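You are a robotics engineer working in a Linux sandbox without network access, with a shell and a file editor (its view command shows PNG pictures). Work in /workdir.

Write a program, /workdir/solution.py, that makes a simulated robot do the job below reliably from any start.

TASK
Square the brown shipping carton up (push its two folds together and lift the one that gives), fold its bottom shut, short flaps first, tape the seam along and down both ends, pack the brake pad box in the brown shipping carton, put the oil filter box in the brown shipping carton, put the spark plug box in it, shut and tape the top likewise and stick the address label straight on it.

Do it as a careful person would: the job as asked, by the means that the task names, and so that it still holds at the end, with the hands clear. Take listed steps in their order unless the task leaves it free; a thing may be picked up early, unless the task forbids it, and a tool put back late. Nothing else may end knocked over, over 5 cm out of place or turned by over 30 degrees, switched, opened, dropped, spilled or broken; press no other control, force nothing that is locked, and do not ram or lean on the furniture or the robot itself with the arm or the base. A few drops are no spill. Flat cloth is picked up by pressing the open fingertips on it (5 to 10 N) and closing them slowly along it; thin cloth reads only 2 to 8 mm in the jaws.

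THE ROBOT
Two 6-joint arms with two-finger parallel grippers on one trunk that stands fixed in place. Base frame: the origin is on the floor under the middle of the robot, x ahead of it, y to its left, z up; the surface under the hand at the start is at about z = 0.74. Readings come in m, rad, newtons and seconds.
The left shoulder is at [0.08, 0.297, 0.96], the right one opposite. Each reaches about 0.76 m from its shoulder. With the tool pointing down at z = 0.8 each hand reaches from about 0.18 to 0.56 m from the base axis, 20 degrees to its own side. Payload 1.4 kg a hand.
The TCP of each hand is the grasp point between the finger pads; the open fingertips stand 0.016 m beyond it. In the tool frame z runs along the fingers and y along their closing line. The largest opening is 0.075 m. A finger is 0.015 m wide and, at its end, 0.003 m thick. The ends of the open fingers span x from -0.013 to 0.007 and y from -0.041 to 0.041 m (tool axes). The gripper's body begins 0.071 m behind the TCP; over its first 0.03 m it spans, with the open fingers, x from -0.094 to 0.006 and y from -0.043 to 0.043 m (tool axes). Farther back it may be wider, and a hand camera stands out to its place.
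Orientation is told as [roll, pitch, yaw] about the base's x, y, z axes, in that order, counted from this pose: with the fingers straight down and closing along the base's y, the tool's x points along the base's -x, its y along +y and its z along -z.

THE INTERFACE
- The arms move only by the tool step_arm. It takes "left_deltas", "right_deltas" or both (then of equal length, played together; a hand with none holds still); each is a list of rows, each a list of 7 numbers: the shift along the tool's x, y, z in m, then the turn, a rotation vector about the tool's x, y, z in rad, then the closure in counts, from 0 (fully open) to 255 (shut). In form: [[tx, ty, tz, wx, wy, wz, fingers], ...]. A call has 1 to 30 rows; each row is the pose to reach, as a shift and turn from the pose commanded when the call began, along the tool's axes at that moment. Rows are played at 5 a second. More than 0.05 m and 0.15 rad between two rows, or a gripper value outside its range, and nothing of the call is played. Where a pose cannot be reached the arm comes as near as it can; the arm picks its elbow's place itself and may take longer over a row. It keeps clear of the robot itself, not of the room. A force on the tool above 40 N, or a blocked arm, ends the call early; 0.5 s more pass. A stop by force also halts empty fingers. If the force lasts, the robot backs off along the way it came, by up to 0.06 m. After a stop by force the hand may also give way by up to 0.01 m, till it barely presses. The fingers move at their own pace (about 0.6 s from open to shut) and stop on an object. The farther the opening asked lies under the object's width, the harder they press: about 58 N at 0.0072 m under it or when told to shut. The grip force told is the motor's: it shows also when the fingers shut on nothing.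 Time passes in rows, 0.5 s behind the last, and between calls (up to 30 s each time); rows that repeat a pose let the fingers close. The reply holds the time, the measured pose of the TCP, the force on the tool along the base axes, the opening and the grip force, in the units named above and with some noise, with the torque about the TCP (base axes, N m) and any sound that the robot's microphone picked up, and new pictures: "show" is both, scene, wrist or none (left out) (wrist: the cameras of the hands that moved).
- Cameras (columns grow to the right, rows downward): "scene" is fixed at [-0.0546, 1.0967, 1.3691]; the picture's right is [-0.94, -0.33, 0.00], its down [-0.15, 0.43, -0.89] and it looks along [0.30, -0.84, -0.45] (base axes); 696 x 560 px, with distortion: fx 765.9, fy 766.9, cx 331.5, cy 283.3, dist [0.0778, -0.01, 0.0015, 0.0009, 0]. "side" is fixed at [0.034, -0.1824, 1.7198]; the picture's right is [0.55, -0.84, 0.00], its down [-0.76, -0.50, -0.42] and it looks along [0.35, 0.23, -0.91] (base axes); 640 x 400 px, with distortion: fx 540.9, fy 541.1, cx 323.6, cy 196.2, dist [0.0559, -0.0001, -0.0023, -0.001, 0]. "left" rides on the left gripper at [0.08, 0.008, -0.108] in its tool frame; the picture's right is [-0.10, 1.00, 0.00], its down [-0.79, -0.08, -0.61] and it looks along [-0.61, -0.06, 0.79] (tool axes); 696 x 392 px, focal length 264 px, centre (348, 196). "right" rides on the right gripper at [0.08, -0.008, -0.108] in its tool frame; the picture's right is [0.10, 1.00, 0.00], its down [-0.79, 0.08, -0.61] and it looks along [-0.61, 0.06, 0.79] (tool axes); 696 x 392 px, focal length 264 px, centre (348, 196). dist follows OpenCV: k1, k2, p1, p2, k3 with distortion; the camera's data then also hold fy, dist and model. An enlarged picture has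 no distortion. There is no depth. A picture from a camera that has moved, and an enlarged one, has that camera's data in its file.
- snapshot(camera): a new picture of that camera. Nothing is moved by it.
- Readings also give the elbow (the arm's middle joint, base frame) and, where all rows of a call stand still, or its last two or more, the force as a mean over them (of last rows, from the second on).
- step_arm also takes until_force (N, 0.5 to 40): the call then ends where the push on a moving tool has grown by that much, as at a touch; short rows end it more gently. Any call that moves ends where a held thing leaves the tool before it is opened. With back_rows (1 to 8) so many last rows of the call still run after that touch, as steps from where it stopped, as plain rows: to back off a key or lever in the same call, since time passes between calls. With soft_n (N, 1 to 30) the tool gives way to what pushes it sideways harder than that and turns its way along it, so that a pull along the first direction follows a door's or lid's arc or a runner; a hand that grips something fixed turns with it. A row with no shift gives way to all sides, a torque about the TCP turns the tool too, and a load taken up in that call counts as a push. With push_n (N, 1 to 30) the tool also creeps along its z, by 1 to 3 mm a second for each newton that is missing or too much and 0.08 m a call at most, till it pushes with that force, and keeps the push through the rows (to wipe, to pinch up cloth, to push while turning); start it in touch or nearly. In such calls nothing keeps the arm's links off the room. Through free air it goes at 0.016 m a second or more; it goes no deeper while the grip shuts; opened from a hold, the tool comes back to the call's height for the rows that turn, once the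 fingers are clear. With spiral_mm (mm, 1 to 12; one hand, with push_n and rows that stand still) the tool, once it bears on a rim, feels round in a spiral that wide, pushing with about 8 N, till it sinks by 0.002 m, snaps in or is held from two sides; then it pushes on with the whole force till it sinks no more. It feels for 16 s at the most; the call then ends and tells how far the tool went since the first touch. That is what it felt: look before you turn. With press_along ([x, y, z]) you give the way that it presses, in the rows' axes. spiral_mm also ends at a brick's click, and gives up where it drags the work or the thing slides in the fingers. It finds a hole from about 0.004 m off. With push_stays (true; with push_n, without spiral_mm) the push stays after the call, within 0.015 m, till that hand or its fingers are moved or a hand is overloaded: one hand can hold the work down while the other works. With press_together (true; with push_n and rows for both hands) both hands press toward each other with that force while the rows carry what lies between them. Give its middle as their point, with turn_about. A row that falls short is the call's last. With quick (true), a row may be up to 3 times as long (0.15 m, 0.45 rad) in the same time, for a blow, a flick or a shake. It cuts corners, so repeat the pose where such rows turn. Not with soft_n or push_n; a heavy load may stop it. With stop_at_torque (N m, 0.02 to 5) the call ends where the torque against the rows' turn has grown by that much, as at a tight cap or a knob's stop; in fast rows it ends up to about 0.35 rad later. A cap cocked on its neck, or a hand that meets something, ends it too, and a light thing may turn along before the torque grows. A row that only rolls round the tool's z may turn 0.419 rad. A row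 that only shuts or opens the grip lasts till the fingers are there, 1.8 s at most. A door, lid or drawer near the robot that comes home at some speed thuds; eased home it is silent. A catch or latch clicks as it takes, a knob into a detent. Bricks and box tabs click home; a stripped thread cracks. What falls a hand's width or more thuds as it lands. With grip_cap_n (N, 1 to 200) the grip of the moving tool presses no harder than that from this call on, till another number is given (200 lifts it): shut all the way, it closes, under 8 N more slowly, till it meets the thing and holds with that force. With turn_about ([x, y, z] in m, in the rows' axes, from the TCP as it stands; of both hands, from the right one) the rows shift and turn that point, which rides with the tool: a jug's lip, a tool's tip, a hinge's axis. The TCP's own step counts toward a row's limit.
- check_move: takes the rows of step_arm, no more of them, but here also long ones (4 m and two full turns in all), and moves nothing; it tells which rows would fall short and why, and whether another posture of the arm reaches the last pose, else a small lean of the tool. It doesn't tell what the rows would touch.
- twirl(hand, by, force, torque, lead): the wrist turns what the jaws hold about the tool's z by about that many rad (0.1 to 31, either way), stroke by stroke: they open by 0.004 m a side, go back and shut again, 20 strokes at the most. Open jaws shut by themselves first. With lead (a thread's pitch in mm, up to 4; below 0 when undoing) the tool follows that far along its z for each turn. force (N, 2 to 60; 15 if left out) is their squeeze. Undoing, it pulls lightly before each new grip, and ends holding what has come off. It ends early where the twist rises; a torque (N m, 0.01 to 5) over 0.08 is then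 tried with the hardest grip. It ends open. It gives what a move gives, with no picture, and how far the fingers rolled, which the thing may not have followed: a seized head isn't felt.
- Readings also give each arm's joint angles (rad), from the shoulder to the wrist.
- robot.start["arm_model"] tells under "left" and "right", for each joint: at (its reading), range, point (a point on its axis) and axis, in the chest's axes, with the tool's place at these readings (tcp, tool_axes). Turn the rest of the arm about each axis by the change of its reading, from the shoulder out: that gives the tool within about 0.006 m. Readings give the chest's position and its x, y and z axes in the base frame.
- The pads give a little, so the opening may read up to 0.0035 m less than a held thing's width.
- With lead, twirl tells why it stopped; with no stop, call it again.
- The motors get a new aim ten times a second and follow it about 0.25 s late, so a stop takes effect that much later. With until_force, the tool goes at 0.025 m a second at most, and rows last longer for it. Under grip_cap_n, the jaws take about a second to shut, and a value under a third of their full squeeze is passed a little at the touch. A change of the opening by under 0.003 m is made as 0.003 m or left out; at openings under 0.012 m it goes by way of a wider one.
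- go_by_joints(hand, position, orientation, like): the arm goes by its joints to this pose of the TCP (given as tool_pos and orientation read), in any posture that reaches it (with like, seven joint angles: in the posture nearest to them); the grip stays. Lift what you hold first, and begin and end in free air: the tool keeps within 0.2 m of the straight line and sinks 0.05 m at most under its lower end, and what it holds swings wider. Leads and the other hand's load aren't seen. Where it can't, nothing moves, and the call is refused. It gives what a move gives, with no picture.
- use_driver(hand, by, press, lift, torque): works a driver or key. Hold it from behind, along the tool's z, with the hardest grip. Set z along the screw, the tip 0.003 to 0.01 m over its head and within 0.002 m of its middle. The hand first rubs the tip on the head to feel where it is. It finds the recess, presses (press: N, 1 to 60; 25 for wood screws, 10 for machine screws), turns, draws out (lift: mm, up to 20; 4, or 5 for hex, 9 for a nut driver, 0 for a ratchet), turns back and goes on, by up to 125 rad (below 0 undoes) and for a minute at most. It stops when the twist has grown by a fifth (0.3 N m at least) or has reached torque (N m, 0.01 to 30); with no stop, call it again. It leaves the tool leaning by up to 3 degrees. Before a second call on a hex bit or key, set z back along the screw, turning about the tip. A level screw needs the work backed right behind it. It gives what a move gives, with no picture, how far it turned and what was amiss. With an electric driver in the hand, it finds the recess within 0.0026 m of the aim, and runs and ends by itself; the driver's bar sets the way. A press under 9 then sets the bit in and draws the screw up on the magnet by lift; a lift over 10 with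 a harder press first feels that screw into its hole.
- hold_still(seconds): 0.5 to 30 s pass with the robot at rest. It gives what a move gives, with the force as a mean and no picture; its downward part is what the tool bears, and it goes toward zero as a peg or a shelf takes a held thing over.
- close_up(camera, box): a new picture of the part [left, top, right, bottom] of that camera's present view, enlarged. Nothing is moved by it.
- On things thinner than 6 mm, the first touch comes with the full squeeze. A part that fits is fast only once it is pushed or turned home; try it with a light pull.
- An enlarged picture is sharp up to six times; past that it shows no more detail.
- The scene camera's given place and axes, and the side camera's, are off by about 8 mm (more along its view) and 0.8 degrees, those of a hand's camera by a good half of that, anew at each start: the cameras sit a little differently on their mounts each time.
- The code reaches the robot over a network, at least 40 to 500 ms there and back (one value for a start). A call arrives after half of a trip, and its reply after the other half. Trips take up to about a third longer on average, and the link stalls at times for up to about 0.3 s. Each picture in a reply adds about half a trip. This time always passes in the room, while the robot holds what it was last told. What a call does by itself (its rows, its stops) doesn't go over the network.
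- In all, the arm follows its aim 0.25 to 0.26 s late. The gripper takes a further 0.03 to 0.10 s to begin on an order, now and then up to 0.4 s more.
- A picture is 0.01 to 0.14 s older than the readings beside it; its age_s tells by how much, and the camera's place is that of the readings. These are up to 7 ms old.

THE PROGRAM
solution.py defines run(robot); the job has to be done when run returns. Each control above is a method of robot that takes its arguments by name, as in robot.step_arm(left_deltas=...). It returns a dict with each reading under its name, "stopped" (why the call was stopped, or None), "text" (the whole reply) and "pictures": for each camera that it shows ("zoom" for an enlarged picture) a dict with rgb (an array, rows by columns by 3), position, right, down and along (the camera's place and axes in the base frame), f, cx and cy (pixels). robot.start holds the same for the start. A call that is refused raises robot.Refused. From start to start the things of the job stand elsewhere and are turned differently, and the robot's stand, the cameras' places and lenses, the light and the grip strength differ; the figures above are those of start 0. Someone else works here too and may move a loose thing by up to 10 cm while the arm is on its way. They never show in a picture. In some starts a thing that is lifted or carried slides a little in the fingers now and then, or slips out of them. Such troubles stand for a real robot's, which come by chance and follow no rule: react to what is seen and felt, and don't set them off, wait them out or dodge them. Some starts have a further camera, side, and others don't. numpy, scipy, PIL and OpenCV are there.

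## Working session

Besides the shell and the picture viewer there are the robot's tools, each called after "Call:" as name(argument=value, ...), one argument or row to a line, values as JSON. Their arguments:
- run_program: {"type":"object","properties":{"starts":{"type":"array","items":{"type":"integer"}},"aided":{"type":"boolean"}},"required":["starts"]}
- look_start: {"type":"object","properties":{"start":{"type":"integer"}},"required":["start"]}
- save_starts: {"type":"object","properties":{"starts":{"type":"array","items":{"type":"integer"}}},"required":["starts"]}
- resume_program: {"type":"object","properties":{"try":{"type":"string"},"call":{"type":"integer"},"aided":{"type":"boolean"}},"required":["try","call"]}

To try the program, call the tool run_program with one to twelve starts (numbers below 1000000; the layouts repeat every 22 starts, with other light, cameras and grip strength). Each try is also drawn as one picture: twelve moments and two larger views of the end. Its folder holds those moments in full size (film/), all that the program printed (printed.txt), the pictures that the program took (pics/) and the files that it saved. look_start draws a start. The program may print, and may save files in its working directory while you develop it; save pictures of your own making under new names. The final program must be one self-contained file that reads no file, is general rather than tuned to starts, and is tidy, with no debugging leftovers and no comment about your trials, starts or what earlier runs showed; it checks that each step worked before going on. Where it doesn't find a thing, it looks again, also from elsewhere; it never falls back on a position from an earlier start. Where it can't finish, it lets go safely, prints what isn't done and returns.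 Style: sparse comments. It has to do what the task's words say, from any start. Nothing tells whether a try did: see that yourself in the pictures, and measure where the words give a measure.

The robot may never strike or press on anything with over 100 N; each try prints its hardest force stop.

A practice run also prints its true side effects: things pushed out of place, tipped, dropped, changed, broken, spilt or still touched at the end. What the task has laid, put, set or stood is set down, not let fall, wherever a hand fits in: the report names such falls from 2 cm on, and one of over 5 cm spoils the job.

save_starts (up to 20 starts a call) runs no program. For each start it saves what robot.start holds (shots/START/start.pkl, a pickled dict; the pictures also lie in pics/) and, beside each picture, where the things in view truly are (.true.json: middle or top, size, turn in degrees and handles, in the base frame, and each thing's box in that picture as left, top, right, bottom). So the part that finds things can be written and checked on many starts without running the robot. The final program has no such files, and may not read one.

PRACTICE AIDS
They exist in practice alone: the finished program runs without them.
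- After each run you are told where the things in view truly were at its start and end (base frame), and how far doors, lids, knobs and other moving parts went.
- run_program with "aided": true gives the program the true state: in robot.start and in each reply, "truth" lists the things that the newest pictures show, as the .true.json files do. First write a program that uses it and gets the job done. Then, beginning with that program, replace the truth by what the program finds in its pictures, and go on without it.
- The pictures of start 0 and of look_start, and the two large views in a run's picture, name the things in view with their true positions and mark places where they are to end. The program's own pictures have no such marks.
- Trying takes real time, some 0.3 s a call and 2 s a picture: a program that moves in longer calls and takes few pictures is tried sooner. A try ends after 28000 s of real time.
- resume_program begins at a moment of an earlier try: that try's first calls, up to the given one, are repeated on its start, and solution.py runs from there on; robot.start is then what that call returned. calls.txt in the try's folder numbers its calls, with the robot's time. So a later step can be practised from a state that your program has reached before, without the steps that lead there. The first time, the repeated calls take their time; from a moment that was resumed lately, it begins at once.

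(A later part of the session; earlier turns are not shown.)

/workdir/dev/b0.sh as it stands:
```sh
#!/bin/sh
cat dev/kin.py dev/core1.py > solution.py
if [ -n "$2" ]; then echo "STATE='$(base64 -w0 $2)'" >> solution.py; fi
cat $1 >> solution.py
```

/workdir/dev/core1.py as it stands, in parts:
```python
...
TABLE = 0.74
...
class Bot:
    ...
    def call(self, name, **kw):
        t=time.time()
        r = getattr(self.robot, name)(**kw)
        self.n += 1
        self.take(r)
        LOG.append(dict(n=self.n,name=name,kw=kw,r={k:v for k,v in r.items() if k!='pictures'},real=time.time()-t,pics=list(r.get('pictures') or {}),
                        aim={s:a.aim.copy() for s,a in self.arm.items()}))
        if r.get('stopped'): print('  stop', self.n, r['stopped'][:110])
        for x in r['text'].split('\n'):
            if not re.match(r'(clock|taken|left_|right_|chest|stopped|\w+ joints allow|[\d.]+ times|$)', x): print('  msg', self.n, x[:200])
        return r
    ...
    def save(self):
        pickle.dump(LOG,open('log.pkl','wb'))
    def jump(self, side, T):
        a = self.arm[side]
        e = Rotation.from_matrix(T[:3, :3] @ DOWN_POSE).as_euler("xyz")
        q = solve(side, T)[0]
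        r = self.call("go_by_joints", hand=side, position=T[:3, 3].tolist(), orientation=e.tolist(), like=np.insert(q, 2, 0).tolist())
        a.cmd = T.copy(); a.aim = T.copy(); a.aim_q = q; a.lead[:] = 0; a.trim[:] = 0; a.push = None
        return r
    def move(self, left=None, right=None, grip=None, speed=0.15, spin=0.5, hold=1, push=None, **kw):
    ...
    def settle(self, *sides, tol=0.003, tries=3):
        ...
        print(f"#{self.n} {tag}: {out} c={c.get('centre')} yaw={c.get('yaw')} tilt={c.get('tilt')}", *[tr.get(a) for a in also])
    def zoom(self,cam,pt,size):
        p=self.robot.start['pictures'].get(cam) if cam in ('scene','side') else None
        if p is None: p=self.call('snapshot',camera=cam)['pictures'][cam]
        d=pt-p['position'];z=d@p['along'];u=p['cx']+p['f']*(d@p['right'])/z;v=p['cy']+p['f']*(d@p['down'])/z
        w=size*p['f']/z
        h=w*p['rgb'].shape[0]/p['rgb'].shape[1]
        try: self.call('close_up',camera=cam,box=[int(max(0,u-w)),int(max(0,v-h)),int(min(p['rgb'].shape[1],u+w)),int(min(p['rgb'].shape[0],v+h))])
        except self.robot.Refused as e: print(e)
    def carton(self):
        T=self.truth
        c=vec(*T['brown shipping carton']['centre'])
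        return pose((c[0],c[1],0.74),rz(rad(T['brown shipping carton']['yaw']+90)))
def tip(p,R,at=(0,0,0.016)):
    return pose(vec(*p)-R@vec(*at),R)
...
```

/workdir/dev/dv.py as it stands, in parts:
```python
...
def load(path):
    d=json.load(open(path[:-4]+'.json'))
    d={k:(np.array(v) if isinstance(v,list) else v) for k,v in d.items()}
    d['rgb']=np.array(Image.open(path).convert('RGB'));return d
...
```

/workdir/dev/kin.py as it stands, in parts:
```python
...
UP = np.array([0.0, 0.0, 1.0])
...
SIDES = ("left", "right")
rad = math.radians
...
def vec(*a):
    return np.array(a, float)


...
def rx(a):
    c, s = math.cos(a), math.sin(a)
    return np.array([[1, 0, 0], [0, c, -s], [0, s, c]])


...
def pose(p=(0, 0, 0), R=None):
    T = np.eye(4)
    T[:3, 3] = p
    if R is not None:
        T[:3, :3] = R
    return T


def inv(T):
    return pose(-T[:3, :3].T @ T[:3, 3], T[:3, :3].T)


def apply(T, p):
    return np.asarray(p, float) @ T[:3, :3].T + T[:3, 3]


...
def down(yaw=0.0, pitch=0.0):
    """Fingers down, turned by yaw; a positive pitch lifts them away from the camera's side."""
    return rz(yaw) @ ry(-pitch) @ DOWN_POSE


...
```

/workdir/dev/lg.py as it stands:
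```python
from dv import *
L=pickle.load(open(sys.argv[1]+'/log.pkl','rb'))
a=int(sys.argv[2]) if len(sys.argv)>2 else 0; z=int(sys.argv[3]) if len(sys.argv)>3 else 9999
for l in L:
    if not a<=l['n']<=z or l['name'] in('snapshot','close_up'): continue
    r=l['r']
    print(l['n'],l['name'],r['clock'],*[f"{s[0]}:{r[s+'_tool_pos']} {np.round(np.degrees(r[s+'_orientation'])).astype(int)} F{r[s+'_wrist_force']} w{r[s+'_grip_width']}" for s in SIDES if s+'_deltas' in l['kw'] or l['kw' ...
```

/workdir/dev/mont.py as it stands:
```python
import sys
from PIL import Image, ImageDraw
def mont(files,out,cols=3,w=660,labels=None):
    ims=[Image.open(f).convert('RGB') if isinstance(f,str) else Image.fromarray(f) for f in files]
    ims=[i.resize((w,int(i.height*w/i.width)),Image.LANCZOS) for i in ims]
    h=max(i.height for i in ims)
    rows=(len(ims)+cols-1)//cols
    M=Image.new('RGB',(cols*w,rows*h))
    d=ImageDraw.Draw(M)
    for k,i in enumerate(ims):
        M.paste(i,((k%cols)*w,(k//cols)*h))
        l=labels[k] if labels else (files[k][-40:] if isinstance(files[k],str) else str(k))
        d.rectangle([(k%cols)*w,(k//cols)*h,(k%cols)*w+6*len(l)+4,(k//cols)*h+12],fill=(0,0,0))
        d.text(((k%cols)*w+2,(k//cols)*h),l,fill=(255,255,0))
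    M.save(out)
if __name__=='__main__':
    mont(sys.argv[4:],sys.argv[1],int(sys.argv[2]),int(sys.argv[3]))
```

View /workdir/tmp/a.png

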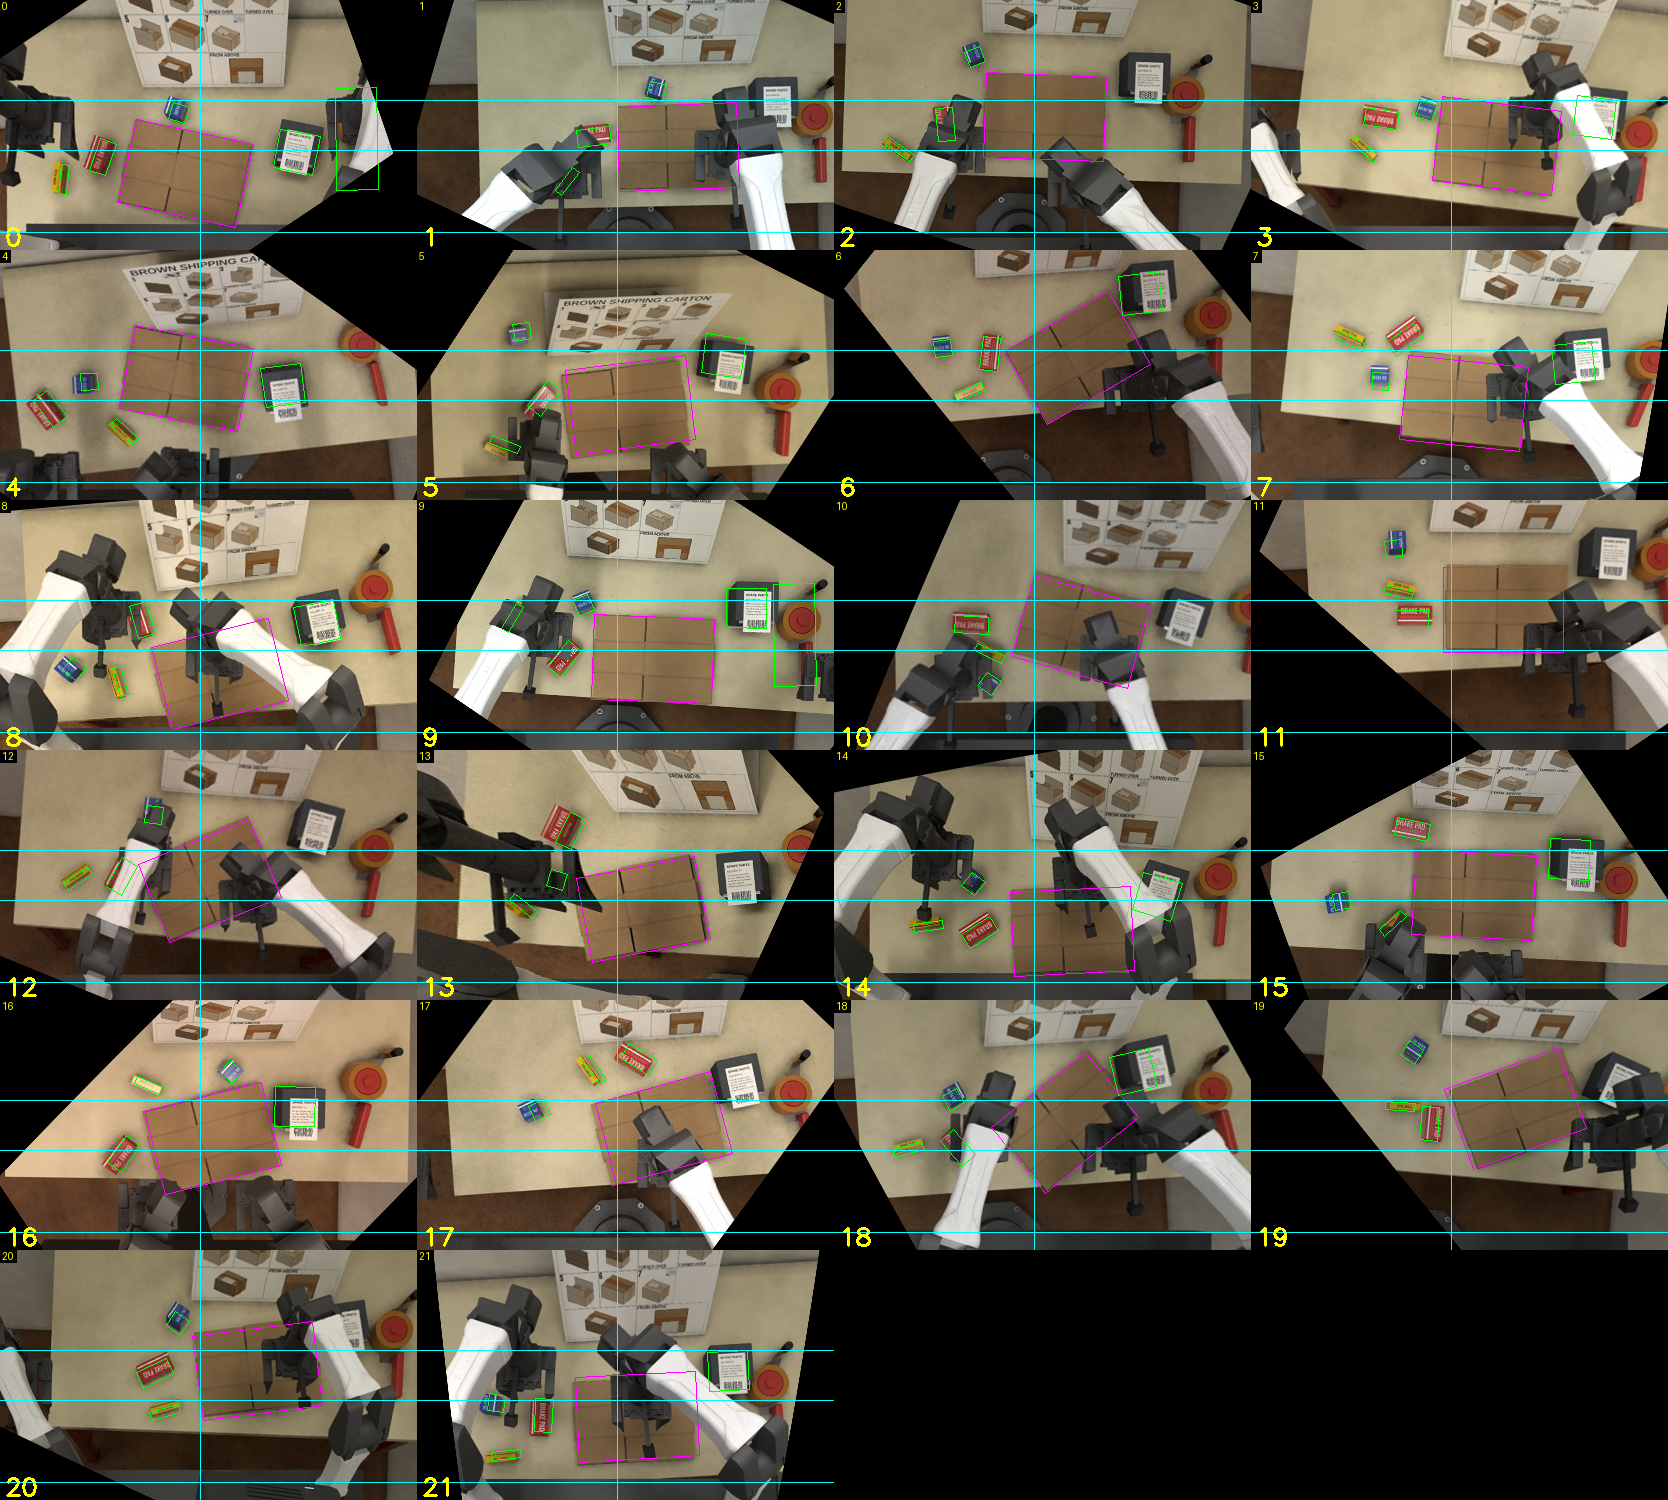

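```bash
cd /workdir && cat dev/e3.py | head -60; cat runs/007_start21/printed.txt | cut -c1-220 | head -50; python3 dev/lg.py runs/007_start21 | cut -c1-200 | head -40
```

```text
def run(robot):
    b=Bot(robot)
    C=b.carton()
    b.jump('left',pose((0.3,0.3,0.95),down(0,0)))
    b.jump('right',pose((0.3,-0.3,0.95),down(0,0)))
    RL=rx(rad(-40))@down(0,rad(20)); RR=rx(rad(38))@down(0,rad(35))
    L=C@tip((-0.01,0.122,0.0),RL); R=C@tip((-0.01,-0.268,0.002),RR)
    b.reach(left=shifted(L,vec(0,0,0.04)),right=shifted(R,vec(0,0,0.04)),grip={'left':255,'right':255})
    b.reach(left=L,right=R)
    print(b.pose['left'][:3,3]-L[:3,3],b.pose['right'][:3,3]-R[:3,3])
    b.state('down')
    L=C@tip((-0.01,0.09,-0.002),RL)
    b.move(left=L,right=C@tip((-0.01,-0.24,0.0),RR),speed=0.01)
    b.state('push')
    def arc(a): 
        r=0.145
        return C@tip((-0.01,-0.105-r*math.cos(rad(a))+0.01,0.002+r*math.sin(rad(a))-0.008*min(1,a/20)),RR)
    for a0,a1 in ((0,10),(10,25),(25,50),(50,90)):
        b.move(right=[arc(a) for a in np.linspace(a0,a1,6)[1:]],speed=0.01)
        b.state(f'arc{a1}')
    for top in (90,105,120,135):
        b.move(right=[arc(a) for a in np.linspace(90,top,4)],speed=0.01)
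        b.state(f'over{top}',cams=('scene',))
        b.move(right=[arc(a) for a in np.linspace(top,top-50,4)],speed=0.02)
        b.state(f'back',cams=('scene',))
    b.call('hold_still',seconds=10)
    b.state('later')
    b.save()
[-0.0066  0.001   0.0027] [-0.0064  0.0039  0.0041]
#12 t=0 down: bb=0 bt=0 bw=178 fb=0 ft=0 lb=0 lt=0 lw=2 c=[0.348, 0.028, 0.742] yaw=-87.0 tilt=0 FL=[-5.9  7.6 12.3] FR=[-8.9 -2.5 14. ]
#15 t=0 push: bb=0 bt=0 bw=178 fb=-0 ft=-0 lb=0 lt=0 lw=2 c=[0.348, 0.021, 0.742] yaw=-87.0 tilt=0 FL=[0.3 0.  1.2] FR=[-1.1  1.1  1.7]
#18 t=0 arc10: bb=0 bt=0 bw=178 fb=0 ft=0 lb=0 lt=0 lw=2 c=[0.349, 0.031, 0.743] yaw=-87.0 tilt=1 FL=[-1.5  0.2  1.4] FR=[ 0.3 -2.3 -4.6]
#21 t=0 arc25: bb=0 bt=0 bw=178 fb=0 ft=0 lb=0 lt=0 lw=2 c=[0.351, 0.033, 0.752] yaw=-86.0 tilt=6 FL=[-0.5 -0.6  1.9] FR=[ 2.1 -4.  -3.7]
#24 t=0 arc50: bb=0 bt=0 bw=178 fb=0 ft=0 lb=0 lt=0 lw=2 c=[0.355, 0.039, 0.766] yaw=-84.0 tilt=13 FL=[-0.4  4.   5.1] FR=[ 1.5 -9.8 -2.1]
#27 t=0 arc90: bb=0 bw=178 fb=0 ft=-0 lb=0 lt=0 lw=2 rb=-0 rt=-0 rw=2 c=[0.377, 0.059, 0.79] yaw=-71.0 tilt=27 FL=[-0.5  6.3  4.2] FR=[  6.3 -20.2   7.4]
#29 t=0 over90: bb=0 bw=178 fb=0 ft=-0 lb=0 lt=0 lw=2 rb=-0 rt=-0 rw=2 c=[0.377, 0.059, 0.79] yaw=-71.0 tilt=27 FL=[-0.1  6.6  3.3] FR=[  5.7 -19.5   7.8]
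#31 t=0 back: bb=0 bt=0 bw=178 fb=0 ft=0 lb=0 lt=0 lw=2 c=[0.355, 0.04, 0.764] yaw=-85.0 tilt=11 FL=[-0.7  5.4  3.7] FR=[-0.1 -3.8  4.1]
#33 t=0 over105: bb=0 bw=82 fb=1 ft=0 lb=-0 lt=0 lw=98 rb=-0 rt=-0 rw=98 c=[0.353, 0.036, 0.744] yaw=-87.0 tilt=1 FL=[-0.7  5.3  5.6] FR=[-2.9 -5.6  1.9]
#35 t=0 back: bb=0 bw=130 fb=1 ft=0 lb=-0 lt=0 lw=50 rb=-0 rt=-0 rw=50 c=[0.356, 0.036, 0.742] yaw=-85.0 tilt=0 FL=[-1.   4.8  3.9] FR=[ 0.  -0.4  2.7]
#37 t=0 over120: bb=0 bw=67 fb=1 ft=0 lb=-0 lt=0 lw=113 rb=-0 rt=-0 rw=113 c=[0.364, 0.032, 0.745] yaw=-83.0 tilt=2 FL=[-0.2  7.9  3. ] FR=[ -6.1 -13.6  10.6]
#39 t=0 back: bb=0 bw=117 fb=1 ft=0 lb=-0 lt=0 lw=63 rb=-0 rt=-0 rw=63 c=[0.361, 0.038, 0.742] yaw=-84.0 tilt=0 FL=[-0.2  6.6  5. ] FR=[ 4.1  2.  -2.3]
#41 t=0 over135: bb=0 bw=45 fb=1 ft=0 lb=1 lt=0 lw=135 rb=-0 rt=-0 rw=135 c=[0.375, 0.036, 0.761] yaw=-85.0 tilt=11 FL=[ 0.5 12.2  2.4] FR=[ -3.3 -14.1  10.4]
#43 t=0 back: bb=0 bw=99 fb=1 ft=0 lb=1 lt=0 lw=81 rb=-0 rt=-0 rw=81 c=[0.366, 0.044, 0.751] yaw=-86.0 tilt=5 FL=[-0.8  0.9  2.5] FR=[ 4.4  2.5 -1.1]
#46 t=0 later: bb=0 bw=99 fb=1 ft=0 lb=1 lt=0 lw=81 rb=-0 rt=-0 rw=81 c=[0.365, 0.044, 0.751] yaw=-86.0 tilt=5 FL=[-0.3  0.3  3.5] FR=[ 3.1  1.6 -0.2]
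1 go_by_joints 1.0 l:[0.2991, 0.2999, 0.951] [0 1 2] F[3.5, 0.4, 1.7] w0.0749 
2 go_by_joints 2.5 r:[0.2985, -0.2986, 0.9502] [-1  1 -2] F[5.1, 0.0, 0.4] w0.0749 
3 step_arm 4.7 l:[0.3158, 0.1501, 0.7833] [-40 -13  16] F[0.5, 0.5, 2.7] w0.0 r:[0.3326, -0.2596, 0.783] [ 43 -25 -20] F[-0.9, 0.6, 3.1] w0.0 
4 step_arm 5.8 l:[0.3286, 0.1459, 0.793] [-42 -16  16] F[-0.7, 0.2, -3.8] w0.0 r:[0.3479, -0.2619, 0.7958] [ 43 -28 -20] F[0.9, 1.6, -2.8] w0.0 
5 step_arm 6.9 l:[0.3244, 0.146, 0.7908] [-42 -15  16] F[3.1, 1.2, -1.5] w0.0 r:[0.3362, -0.2608, 0.7886] [ 43 -26 -20] F[-0.3, 1.1, 3.1] w0.0 
6 step_arm 8.0 r:[0.344, -0.2626, 0.7929] [ 43 -27 -20] F[-0.6, 0.7, -2.5] w0.0 
7 step_arm 9.3 l:[0.317, 0.147, 0.7553] [-42 -13  16] F[0.5, 1.1, -3.1] w0.0 r:[0.3355, -0.2566, 0.7586] [ 45 -24 -21] F[1.0, 0.2, -2.4] w0.0 stopped in row 3 (right hand): the force on the tool passe
8 step_arm 10.4 l:[0.318, 0.1467, 0.7543] [-41 -13  16] F[-6.1, 5.7, 10.5] w0.0 r:[0.3357, -0.2577, 0.7562] [ 45 -25 -21] F[-4.9, -4.8, 14.5] w0.0 
9 step_arm 11.4 l:[0.318, 0.1467, 0.7542] [-41 -14  16] F[-4.1, 7.5, 13.0] w0.0 r:[0.3359, -0.2578, 0.7564] [ 45 -25 -21] F[-8.8, -3.1, 14.8] w0.0 
10 step_arm 12.5 l:[0.3181, 0.1467, 0.7542] [-41 -14  16] F[-5.9, 7.6, 12.3] w0.0 r:[0.3359, -0.2578, 0.7564] [ 45 -25 -21] F[-8.9, -2.5, 14.0] w0.0 
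13 step_arm 14.4 l:[0.3216, 0.1419, 0.758] [-42 -14  17] F[0.3, 0.0, 1.2] w0.0 r:[0.3384, -0.2554, 0.7585] [ 45 -25 -22] F[-1.1, 1.1, 1.7] w0.0 stopped in row 4 (left hand): the force on the tool pass
16 step_arm 17.0 r:[0.3417, -0.2366, 0.7665] [ 43 -27 -20] F[0.3, -2.3, -4.6] w0.0 
19 step_arm 19.1 r:[0.3478, -0.2315, 0.7993] [ 42 -29 -20] F[2.1, -4.0, -3.7] w0.0 
22 step_arm 22.3 r:[0.3593, -0.2134, 0.85] [ 39 -33 -22] F[1.5, -9.8, -2.1] w0.0 
25 step_arm 26.5 r:[0.4159, -0.1552, 0.9301] [ 46 -45 -39] F[6.3, -20.2, 7.4] w0.0 
28 step_arm 28.5 r:[0.4178, -0.1529, 0.9334] [ 47 -45 -41] F[5.7, -19.5, 7.8] w0.0 
30 step_arm 31.4 r:[0.3525, -0.2176, 0.8358] [ 39 -29 -22] F[-0.1, -3.8, 4.1] w0.0 
32 step_arm 36.1 r:[0.3263, -0.0619, 0.8797] [ 42 -27 -19] F[-2.9, -5.6, 1.9] w0.0 
34 step_arm 39.1 r:[0.3399, -0.1744, 0.8659] [ 43 -26 -21] F[0.0, -0.4, 2.7] w0.0 
36 step_arm 43.6 r:[0.3326, -0.0399, 0.8682] [ 41 -28 -21] F[-6.1, -13.6, 10.6] w0.0 
38 step_arm 46.6 r:[0.3396, -0.1406, 0.8781] [ 43 -27 -21] F[4.1, 2.0, -2.3] w0.0 
40 step_arm 51.1 r:[0.3443, -0.0157, 0.8472] [ 40 -31 -23] F[-3.3, -14.1, 10.4] w0.0 
42 step_arm 54.0 r:[0.3394, -0.1007, 0.8884] [ 44 -27 -21] F[4.4, 2.5, -1.1] w0.0 
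44 hold_still 64.9 
```

```bash
cd /workdir && python3 - <<'E'
import sys;sys.path.insert(0,'dev')
from dv import *
L=pickle.load(open('runs/007_start21/log.pkl','rb'))
for l in L[18:36]:
    t={x['name']:x for x in l['r'].get('truth') or []}
    print(l['n'],l['name'],len(t),t.get('brown shipping carton',{}).get('tilt'),t.get('brown shipping carton left wall',{}).get('now'))
L=pickle.load(open('runs/013_start0/log.pkl','rb'))
print(L[31]['r']['text'])
print([k for k in L[31]['r']])
E
python3 dev/mont.py /tmp/m.png 2 800 runs/008_start21/pics/069_zoom.png runs/008_start21/pics/070_zoom.png runs/004_start0/pics/021_zoom.png runs/004_start0/pics/025_zoom.png
```

```text
19 step_arm 16 6 2.0
20 snapshot 16 6 2.0
21 snapshot 16 6 2.0
22 step_arm 16 13 2.0
23 snapshot 16 13 2.0
24 snapshot 16 13 2.0
25 step_arm 16 26 2.0
26 snapshot 16 27 2.0
27 snapshot 16 27 2.0
28 step_arm 16 27 2.0
29 snapshot 16 27 2.0
30 step_arm 16 11 2.1
31 snapshot 16 11 2.1
32 step_arm 16 1 97.9
33 snapshot 16 1 97.9
34 step_arm 16 0 50.0
35 snapshot 16 0 50.0
36 step_arm 16 2 112.7
clock: 73.3
left_tool_pos: [0.3619, 0.1264, 0.8971]
left_orientation: [0.007, -0.909, -1.576]
left_wrist_force: [0.0, -0.8, -0.2]
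left_wrist_torque: [0.02, -0.03, 0.0]
left_grip_width: 0.0747
left_gripper_force: 0.1
left_joint angles: [0.227, 0.168, 0.0, 2.119, 0.569, 0.695, -1.211]
left_elbow: [0.1221, 0.2859, 1.2201]
right_tool_pos: [0.248, -0.1837, 0.8665]
right_orientation: [1.379, -0.037, 0.037]
right_wrist_force: [2.2, 0.3, -0.9]
right_wrist_torque: [-0.68, 0.41, 0.05]
right_grip_width: 0.0218
right_gripper_force: 58.2
right_joint angles: [-0.188, 0.641, 0.0, 2.253, 1.091, 0.29, -0.901]
right_elbow: [0.2349, -0.3329, 1.1721]
right hand out of reach, approached as far as the arm can: row 1 (row 1: the arm would meet the robot's body; short by 0.029 m and 0.14 rad)
right joints allow a turn about the tool's z of: [2.269, 0.0]
the right forearm leant on something, up to 6 N
chest position: [-0.0001, 0.0003, 0.96]
chest axes: [[1.0, 0.0, 0.0], [0.0, 1.0, -0.0001], [0.0, 0.0001, 1.0]]
hardest press of base, trunk or arm so far: 36 N
stops so far: 1, the hardest at 40 N
['stopped', 'text', 'clock', 'left_tool_pos', 'left_orientation', 'left_wrist_force', 'left_wrist_torque', 'left_grip_width', 'left_gripper_force', 'left_joint angles', 'left_elbow', 'right_tool_pos', 'right_orientation', 'right_wrist_force', 'right_wrist_torque', 'right_grip_width', 'right_gripper_force', 'right_joint angles', 'right_elbow', 'right hand out of reach, approached as far as the arm can', "right joints allow a turn about the tool's z of", 'the right forearm leant on something, up to 6 N', 'chest position', 'chest axes', 'hardest press of base, trunk or arm so far', 'stops so far', 'truth']
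```

View /tmp/m.png

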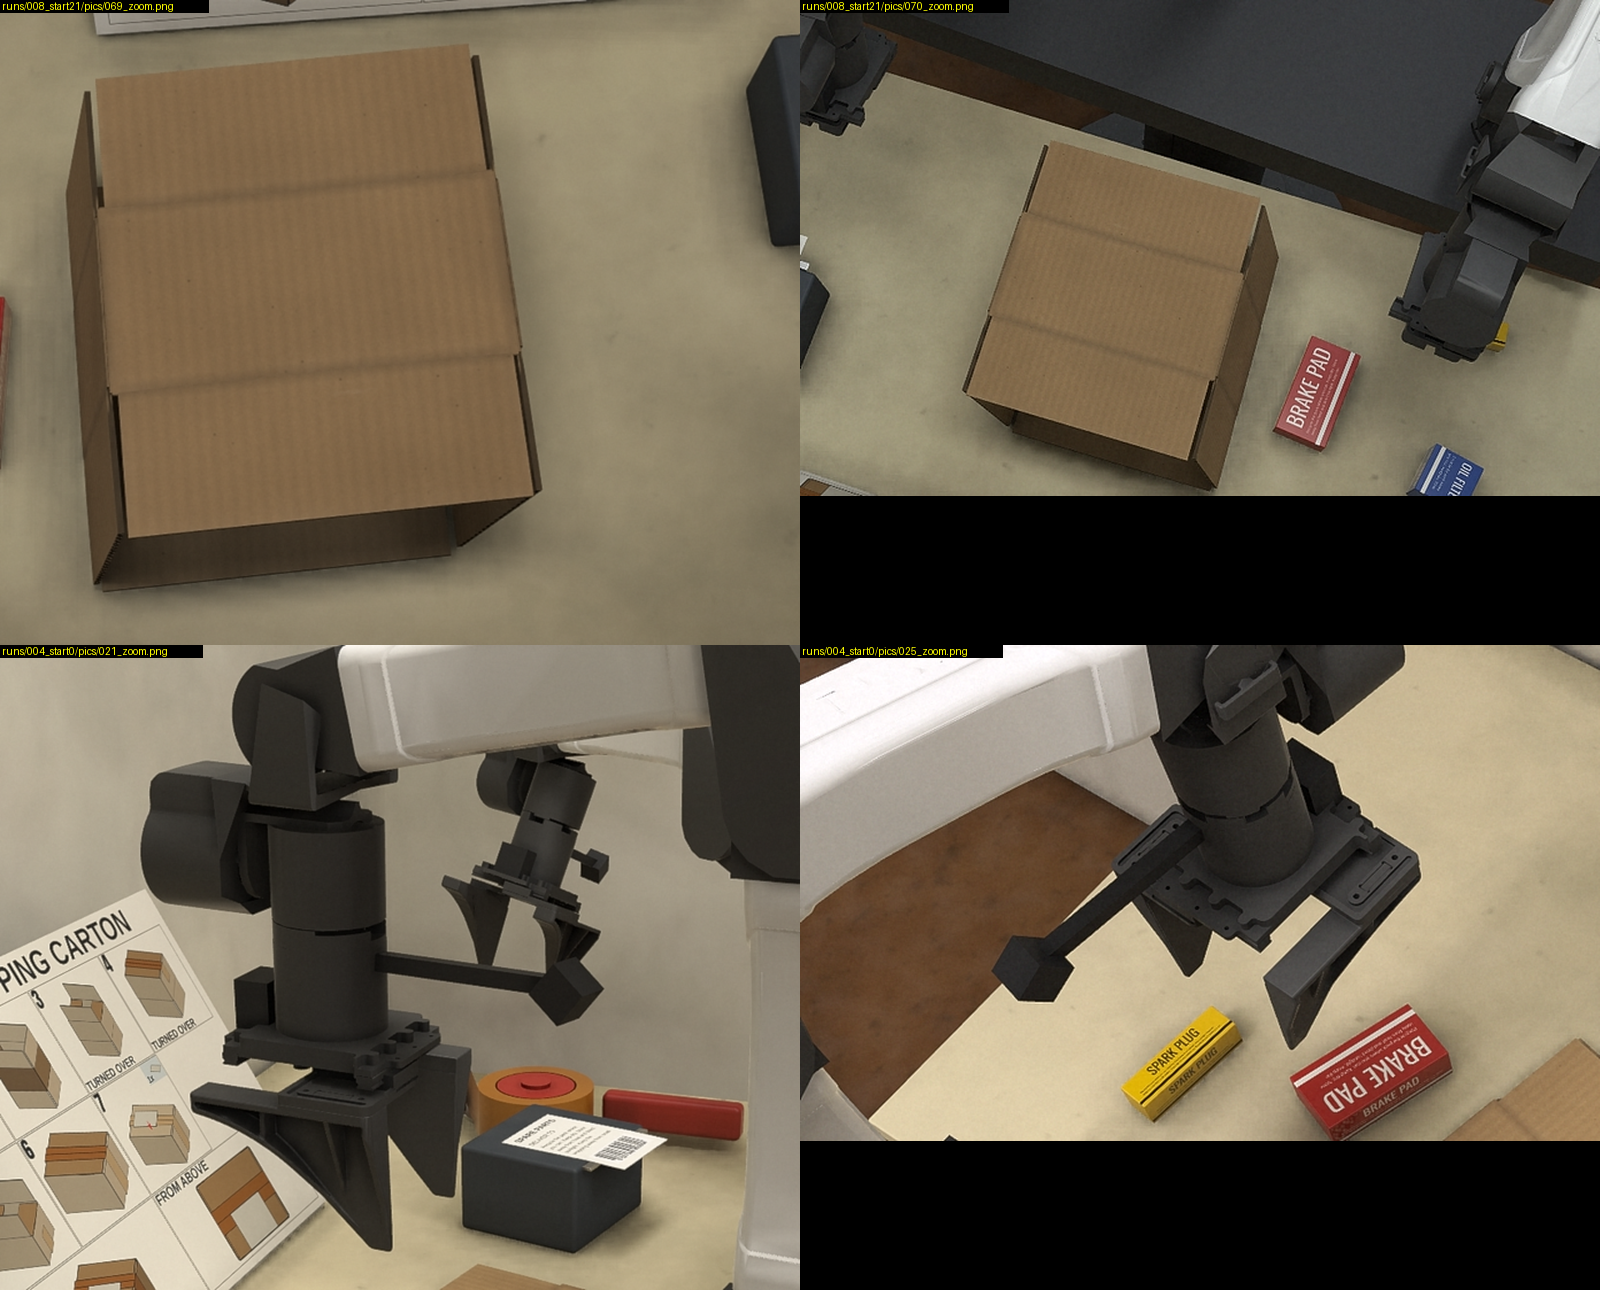

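```bash
cd /workdir && python3 - <<'E'
s=open('dev/core1.py').read()
s=s.replace("(clock|taken|left_|right_|chest|stopped|","(clock|taken|hardest|stops so|left_|right_|chest|stopped|")
s=s.replace("""    def zoom(self""","""    def brief(self,tag=''):
        tr=self.seen
        out=' '.join(f"{''.join(w[0] for w in n.split()[:2])}={t['now']:.0f}" for n,t in sorted(tr.items()) if 'now' in t and (abs(t['now'])>3 or 'left wall' in n) and 'back wall' not in n and 'right wall' not in n)
        c=tr.get('brown shipping carton',{})
        print(f"#{self.n} {tag}: {out} c={c.get('centre')} yaw={c.get('yaw')} tilt={c.get('tilt')} FL={np.round(self.left.force).astype(int)} FR={np.round(self.right.force).astype(int)}")
    def zoom(self""")
open('dev/core1.py','w').write(s)
E
cat > dev/e10.py <<'E'
TIP=vec(-0.002,0,0.016)
def run(robot):
  b=Bot(robot)
  try:
    b.jump('left',pose((0.3,0.3,0.95),down(0,0)))
    b.jump('right',pose((0.3,-0.3,0.95),down(0,0)))
    b.call('snapshot',camera='scene')
    b.move(grip={'left':255,'right':255},hold=3)
    for roll,h in ((35,0.005),(35,0.0),(14,0.003),(35,0.008)):
        C=b.carton();y=C[:3,1]
        RL=rx(rad(-35))@down(0,rad(15)); RR=rx(rad(roll))@down(0,rad(25))
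        L=lambda y,z:C@tip((0,y,z),RL,TIP)
        R=lambda y,z:C@tip((0,y,z),RR,TIP)
        b.move(left=L(0.125,0.03),right=R(-0.275,0.03));b.settle('left','right')
        b.move(left=L(0.125,-0.008),right=R(-0.275,-0.008),speed=0.025,hold=2)
        zl,zr=[apply(b.arm[s].pose,TIP)[2]-TABLE for s in SIDES];print('variant',roll,h,'table',round(zl,4),round(zr,4))
        b.move(left=L(0.125,zl+0.003),right=R(-0.275,zr+h+0.002),speed=0.03);b.settle('left','right',tol=0.0015)
        b.move(left=L(0.105,zl+0.001),right=R(-0.255,zr+h),speed=0.02)
        print([np.round(apply(inv(C)@b.arm[s].pose,TIP),4) for s in SIDES])
        for P,lift in ((6,0),(12,0),(12,0.012),(18,0.012),(24,0.012)):
            b.move(right=R(-0.255,zr+h+lift),push={'left':(-P*y-2*UP,TIP),'right':(P*y,TIP)},speed=0.02,hold=4)
            b.brief(f'P{P} lift{lift}')
            if b.seen['left wall']['now']>8: break
        print([np.round(apply(inv(C)@b.arm[s].pose,TIP),4) for s in SIDES])
        if b.seen['left wall']['now']>55: break
        b.move(right=R(-0.27,zr+0.002),push={'left':None,'right':None},speed=0.05,hold=2)
        b.move(left=L(0.13,0.005),right=R(-0.28,0.005),speed=0.05)
        b.brief('released')
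        if b.seen['left wall']['now']>3:
            b.move(right=[R(-0.28,0.08),R(-0.12,0.08),R(-0.12,0.005)],speed=0.1,hold=3);b.move(right=[R(-0.12,0.05),R(-0.275,0.05)]);b.brief('flattened')
  finally: b.save()
E
sh dev/b0.sh dev/e10.py && python3 -c "import solution"
```

```text
(no output)
```

Call:
run_program(
  starts=[21],
  aided=true,
)

```text
start 21: the program ran to its end; ended at 112 s after 69 calls; force stops 1, the hardest at 40 N; side effects: order label is still touched; picture: runs/014_start21/film.png
truly, at the start (base frame, m): brown shipping carton middle [0.347, 0.015, 0.742], turned -87.0 degrees; brake pad box middle [0.355, 0.221, 0.754], turned 178.0 degrees; brown shipping carton inside top [0.303, 0.013, 0.818], turned -87.0 degrees; oil filter box middle [0.392, 0.363, 0.761], turned -8.0 degrees; spark plug box middle [0.237, 0.334, 0.752], turned 96.0 degrees; address label middle [0.463, -0.334, 0.815], turned -87.0 degrees; brown shipping carton back bottom flap middle [0.267, -0.139, 0.751], turned to 0.0 degrees (shut 90.0, open 0.0); brown shipping carton front bottom flap middle [0.259, 0.01, 0.742], turned to 0.0 degrees (shut 90.0, open 0.0); brown shipping carton left bottom flap middle [0.261, 0.04, 0.748], turned to 0.0 degrees (shut 90.0, open 0.0); brown shipping carton left wall middle [0.346, 0.045, 0.748], turned to 2.0 degrees (shut 90.0, open 0.0); brown shipping carton back wall middle [0.356, -0.134, 0.751], turned to 178.0 degrees (shut 90.0, open 0.0); brown shipping carton left top flap middle [0.43, 0.05, 0.748], turned to 0.0 degrees (shut 90.0, open 0.0); brown shipping carton front top flap middle [0.436, 0.02, 0.742], turned to 0.0 degrees (shut 90.0, open 0.0); brown shipping carton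 back top flap middle [0.445, -0.129, 0.751], turned to 0.0 degrees (shut 90.0, open 0.0); label feeder middle [0.489, -0.332, 0.777], turned -87.0 degrees; leaflet middle [0.696, -0.06, 0.873], turned -87.0 degrees
truly, at the end (base frame, m): brown shipping carton middle [0.349, -0.01, 0.742], turned -86.0 degrees; brake pad box middle [0.355, 0.221, 0.754], turned 178.0 degrees; brown shipping carton inside top [0.305, -0.013, 0.818], turned -86.0 degrees; oil filter box middle [0.392, 0.363, 0.761], turned -8.0 degrees; spark plug box middle [0.237, 0.334, 0.752], turned 96.0 degrees; address label middle [0.463, -0.333, 0.815], turned -87.0 degrees; brown shipping carton right wall middle [0.362, -0.19, 0.744], turned to 2.0 degrees (shut 90.0, open 0.0); brown shipping carton left wall middle [0.347, 0.02, 0.748], turned to 2.0 degrees (shut 90.0, open 0.0); brown shipping carton back wall middle [0.36, -0.16, 0.751], turned to 178.0 degrees (shut 90.0, open 0.0); brown shipping carton right bottom flap middle [0.277, -0.196, 0.744], turned to -0.0 degrees (shut 90.0, open 0.0); brown shipping carton right top flap middle [0.447, -0.184, 0.744], turned to -0.0 degrees (shut 90.0, open 0.0); brown shipping carton left top flap middle [0.432, 0.026, 0.748], turned to 0.0 degrees (shut 90.0, open 0.0); brown shipping carton left bottom flap middle [0.263, 0.014, 0.748], turned to 0.0 degrees (shut 90.0, open 0.0); label feeder middle [0.489, -0.332, 0.777], turned -87.0 degrees; brown shipping carton back bottom flap middle [0.271, -0.166, 0.751], turned to 0.0 degrees (shut 90.0, open 0.0); brown shipping carton back top flap middle [0.449, -0.153, 0.751], turned to 0.0 degrees (shut 90.0, open 0.0)
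truly, parts that move: brown shipping carton back bottom flap turns from 90 (shut) to 0 (open) degrees: 0 at the start, 0 to 0 on the way, 0 at the end; brown shipping carton front bottom flap turns from 90 (shut) to 0 (open) degrees: 0 at the start, 0 to 0.1 on the way, 0.1 at the end; brown shipping carton left bottom flap turns from 90 (shut) to 0 (open) degrees: 0 at the start, 0 to 0 on the way, 0 at the end; brown shipping carton left wall turns from 90 (shut) to 0 (open) degrees: 2 at the start, 2 to 2 on the way, 2 at the end; brown shipping carton back wall turns from 90 (shut) to 0 (open) degrees: 178 at the start, 178 to 178 on the way, 178 at the end; brown shipping carton left top flap turns from 90 (shut) to 0 (open) degrees: 0 at the start, 0 to 0 on the way, 0 at the end; brown shipping carton front top flap turns from 90 (shut) to 0 (open) degrees: 0 at the start, 0 to 0 on the way, 0 at the end; brown shipping carton back top flap turns from 90 (shut) to 0 (open) degrees: 0 at the start, 0 to 0 on the way, 0 at the end
 FL=[ 0  1 -1] FR=[ 2 -1 -2]
[array([-0.004 ,  0.034 ,  0.0517]), array([-0.0418, -0.1814,  0.0781])]
#21 released: lw=2 c=[0.347, 0.003, 0.742] yaw=-86.0 tilt=0 FL=[ 3 -2 -3] FR=[-12   2  17]
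variant 35 0.0 table 0.0016 0.02
[array([0.0037, 0.1112, 0.0038]), array([ 0.0032, -0.2737,  0.0214])]
#30 P6 lift0: lw=2 c=[0.347, -0.007, 0.742] yaw=-86.0 tilt=0 FL=[-3  2  3] FR=[ -3 -10   7]
#31 P12 lift0: lw=2 c=[0.347, -0.01, 0.742] yaw=-86.0 tilt=0 FL=[-1  2  2] FR=[0 0 2]
#32 P12 lift0.012: lw=2 c=[0.347, -0.01, 0.742] yaw=-86.0 tilt=0 FL=[-2  2  2] FR=[ 0  1 -3]
#33 P18 lift0.012: lw=2 c=[0.347, -0.01, 0.742] yaw=-86.0 tilt=0 FL=[-1  1  2] FR=[ 0 -1 -2]
#34 P24 lift0.012: lw=2 c=[0.347, -0.01, 0.742] yaw=-86.0 tilt=0 FL=[-2  1  1] FR=[ 3 -2 -3]
[array([0.0008, 0.0317, 0.0566]), array([-0.0474, -0.1789,  0.0613])]
#36 released: lw=2 c=[0.347, -0.01, 0.742] yaw=-86.0 tilt=0 FL=[ 2 -2 -4] FR=[-17   5  22]
variant 14 0.003 table 0.0021 0.0049
[array([0.0026, 0.1152, 0.004 ]), array([-0.0022, -0.256 ,  0.0075])]
#46 P6 lift0: lw=2 c=[0.348, -0.008, 0.742] yaw=-86.0 tilt=0 FL=[-4  9  8] FR=[ 1 -7  2]
#47 P12 lift0: lw=2 c=[0.348, -0.008, 0.742] yaw=-86.0 tilt=0 FL=[-2 11  8] FR=[  0 -11   2]
#48 P12 lift0.012: lw=2 c=[0.35, -0.009, 0.746] yaw=-86.0 tilt=2 FL=[-2 12  5] FR=[  2 -11  -3]
#49 P18 lift0.012: lw=2 c=[0.35, -0.009, 0.746] yaw=-86.0 tilt=2 FL=[-3 18  5] FR=[  3 -16  -3]
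#50 P24 lift0.012: lw=2 c=[0.35, -0.009, 0.746] yaw=-86.0 tilt=2 FL=[-2 23  5] FR=[  2 -22  -3]
[array([0.0072, 0.0961, 0.0075]), array([-0.0004, -0.2471,  0.0246])]
#52 released: lw=2 c=[0.349, -0.01, 0.742] yaw=-86.0 tilt=0 FL=[ 3 -2 -4] FR=[-6  4  5]
variant 35 0.008 table 0.0011 0.0252
  stop 62 stopped in row 6 (left hand): the force on the tool passed its limit at 40 N (the readings are from after the 
[array([-0.0068,  0.1248,  0.0037]), array([-0.0004, -0.2607,  0.0327])]
#63 P6 lift0: lw=2 c=[0.349, -0.01, 0.742] yaw=-86.0 tilt=0 FL=[-3  2  2] FR=[ 2 -3 -3]
#64 P12 lift0: lw=2 c=[0.349, -0.01, 0.742] yaw=-86.0 tilt=0 FL=[-4  2  3] FR=[ 2 -2 -2]
#65 P12 lift0.012: lw=2 c=[0.349, -0.01, 0.742] yaw=-86.0 tilt=0 FL=[-2  0  2] FR=[ 1  0 -3]
#66 P18 lift0.012: lw=2 c=[0.349, -0.01, 0.742] yaw=-86.0 tilt=0 FL=[-2  3  3] FR=[ 0 -1 -2]
#67 P24 lift0.012: lw=2 c=[0.349, -0.01, 0.742] yaw=-86.0 tilt=0 FL=[-2  2  0] FR=[ 2 -2 -2]
[array([-0.0045,  0.0501,  0.0536]), array([-0.0387, -0.1732,  0.0898])]
#69 released: lw=2 c=[0.349, -0.01, 0.742] yaw=-86.0 tilt=0 FL=[ 2 -2  0] FR=[-11   2  18]
```

```bash
cd /workdir
cat > dev/e10.py <<'E'
TIP=vec(-0.002,0,0.016)
def run(robot):
  b=Bot(robot)
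  try:
    b.jump('left',pose((0.3,0.3,0.95),down(0,0)))
    b.jump('right',pose((0.3,-0.3,0.95),down(0,0)))
    b.call('snapshot',camera='scene')
    b.move(grip={'left':255,'right':255},hold=3)
    for lroll,roll,h in ((35,5,0.002),(35,35,0.005),(25,14,0.002),(35,35,0.002)):
        C=b.carton();y=C[:3,1]
        RL=rx(rad(-lroll))@down(0,rad(25)); RR=rx(rad(roll))@down(0,rad(35))
        L=lambda y,z:C@tip((-0.02,y,z),RL,TIP)
        R=lambda y,z:C@tip((-0.02,y,z),RR,TIP)
        where=lambda:[np.round(apply(inv(C)@b.arm[s].pose,TIP),4) for s in SIDES]
        b.move(left=L(0.122,0.03),right=R(-0.275,0.03));b.settle('left','right')
        b.move(left=L(0.122,-0.008),right=R(-0.275,-0.008),speed=0.025,hold=2)
        w=where();zl,zr=w[0][2],w[1][2];print('variant',lroll,roll,h,'table',w)
        b.move(right=R(-0.275,zr+h+0.003),speed=0.03);b.settle('right',tol=0.0015)
        b.move(right=R(-0.265,zr+h),speed=0.02);b.settle('right',tol=0.0015)
        yr=w[0][1]-0.36-0.008
        b.move(right=R(yr+0.004,zr+h),speed=0.02)
        print(where())
        for P,lift in ((6,0),(12,0),(12,0.015),(20,0.015),(28,0.015)):
            b.move(right=R(yr,zr+h+lift),push={'left':(-P*0.8*y-2*UP,TIP),'right':(P*y,TIP)},speed=0.02,hold=4)
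            b.brief(f'P{P} lift{lift}')
            if b.seen['left wall']['now']>8: break
        print(where())
        if b.seen['left wall']['now']>55: break
        b.move(right=R(yr,zr+0.008),push={'left':None,'right':None},speed=0.05,hold=2)
        b.move(left=L(0.135,0.02),right=R(-0.27,0.01),speed=0.05)
        b.brief('released')
        if b.seen['left wall']['now']>3:
            b.move(right=[R(-0.27,0.08),R(-0.12,0.08),R(-0.12,0.005)],speed=0.1,hold=3);b.move(right=[R(-0.12,0.05),R(-0.275,0.05)]);b.brief('flattened')
  finally: b.save()
E
sh dev/b0.sh dev/e10.py && python3 -c "import solution"
```

```text
(no output)
```

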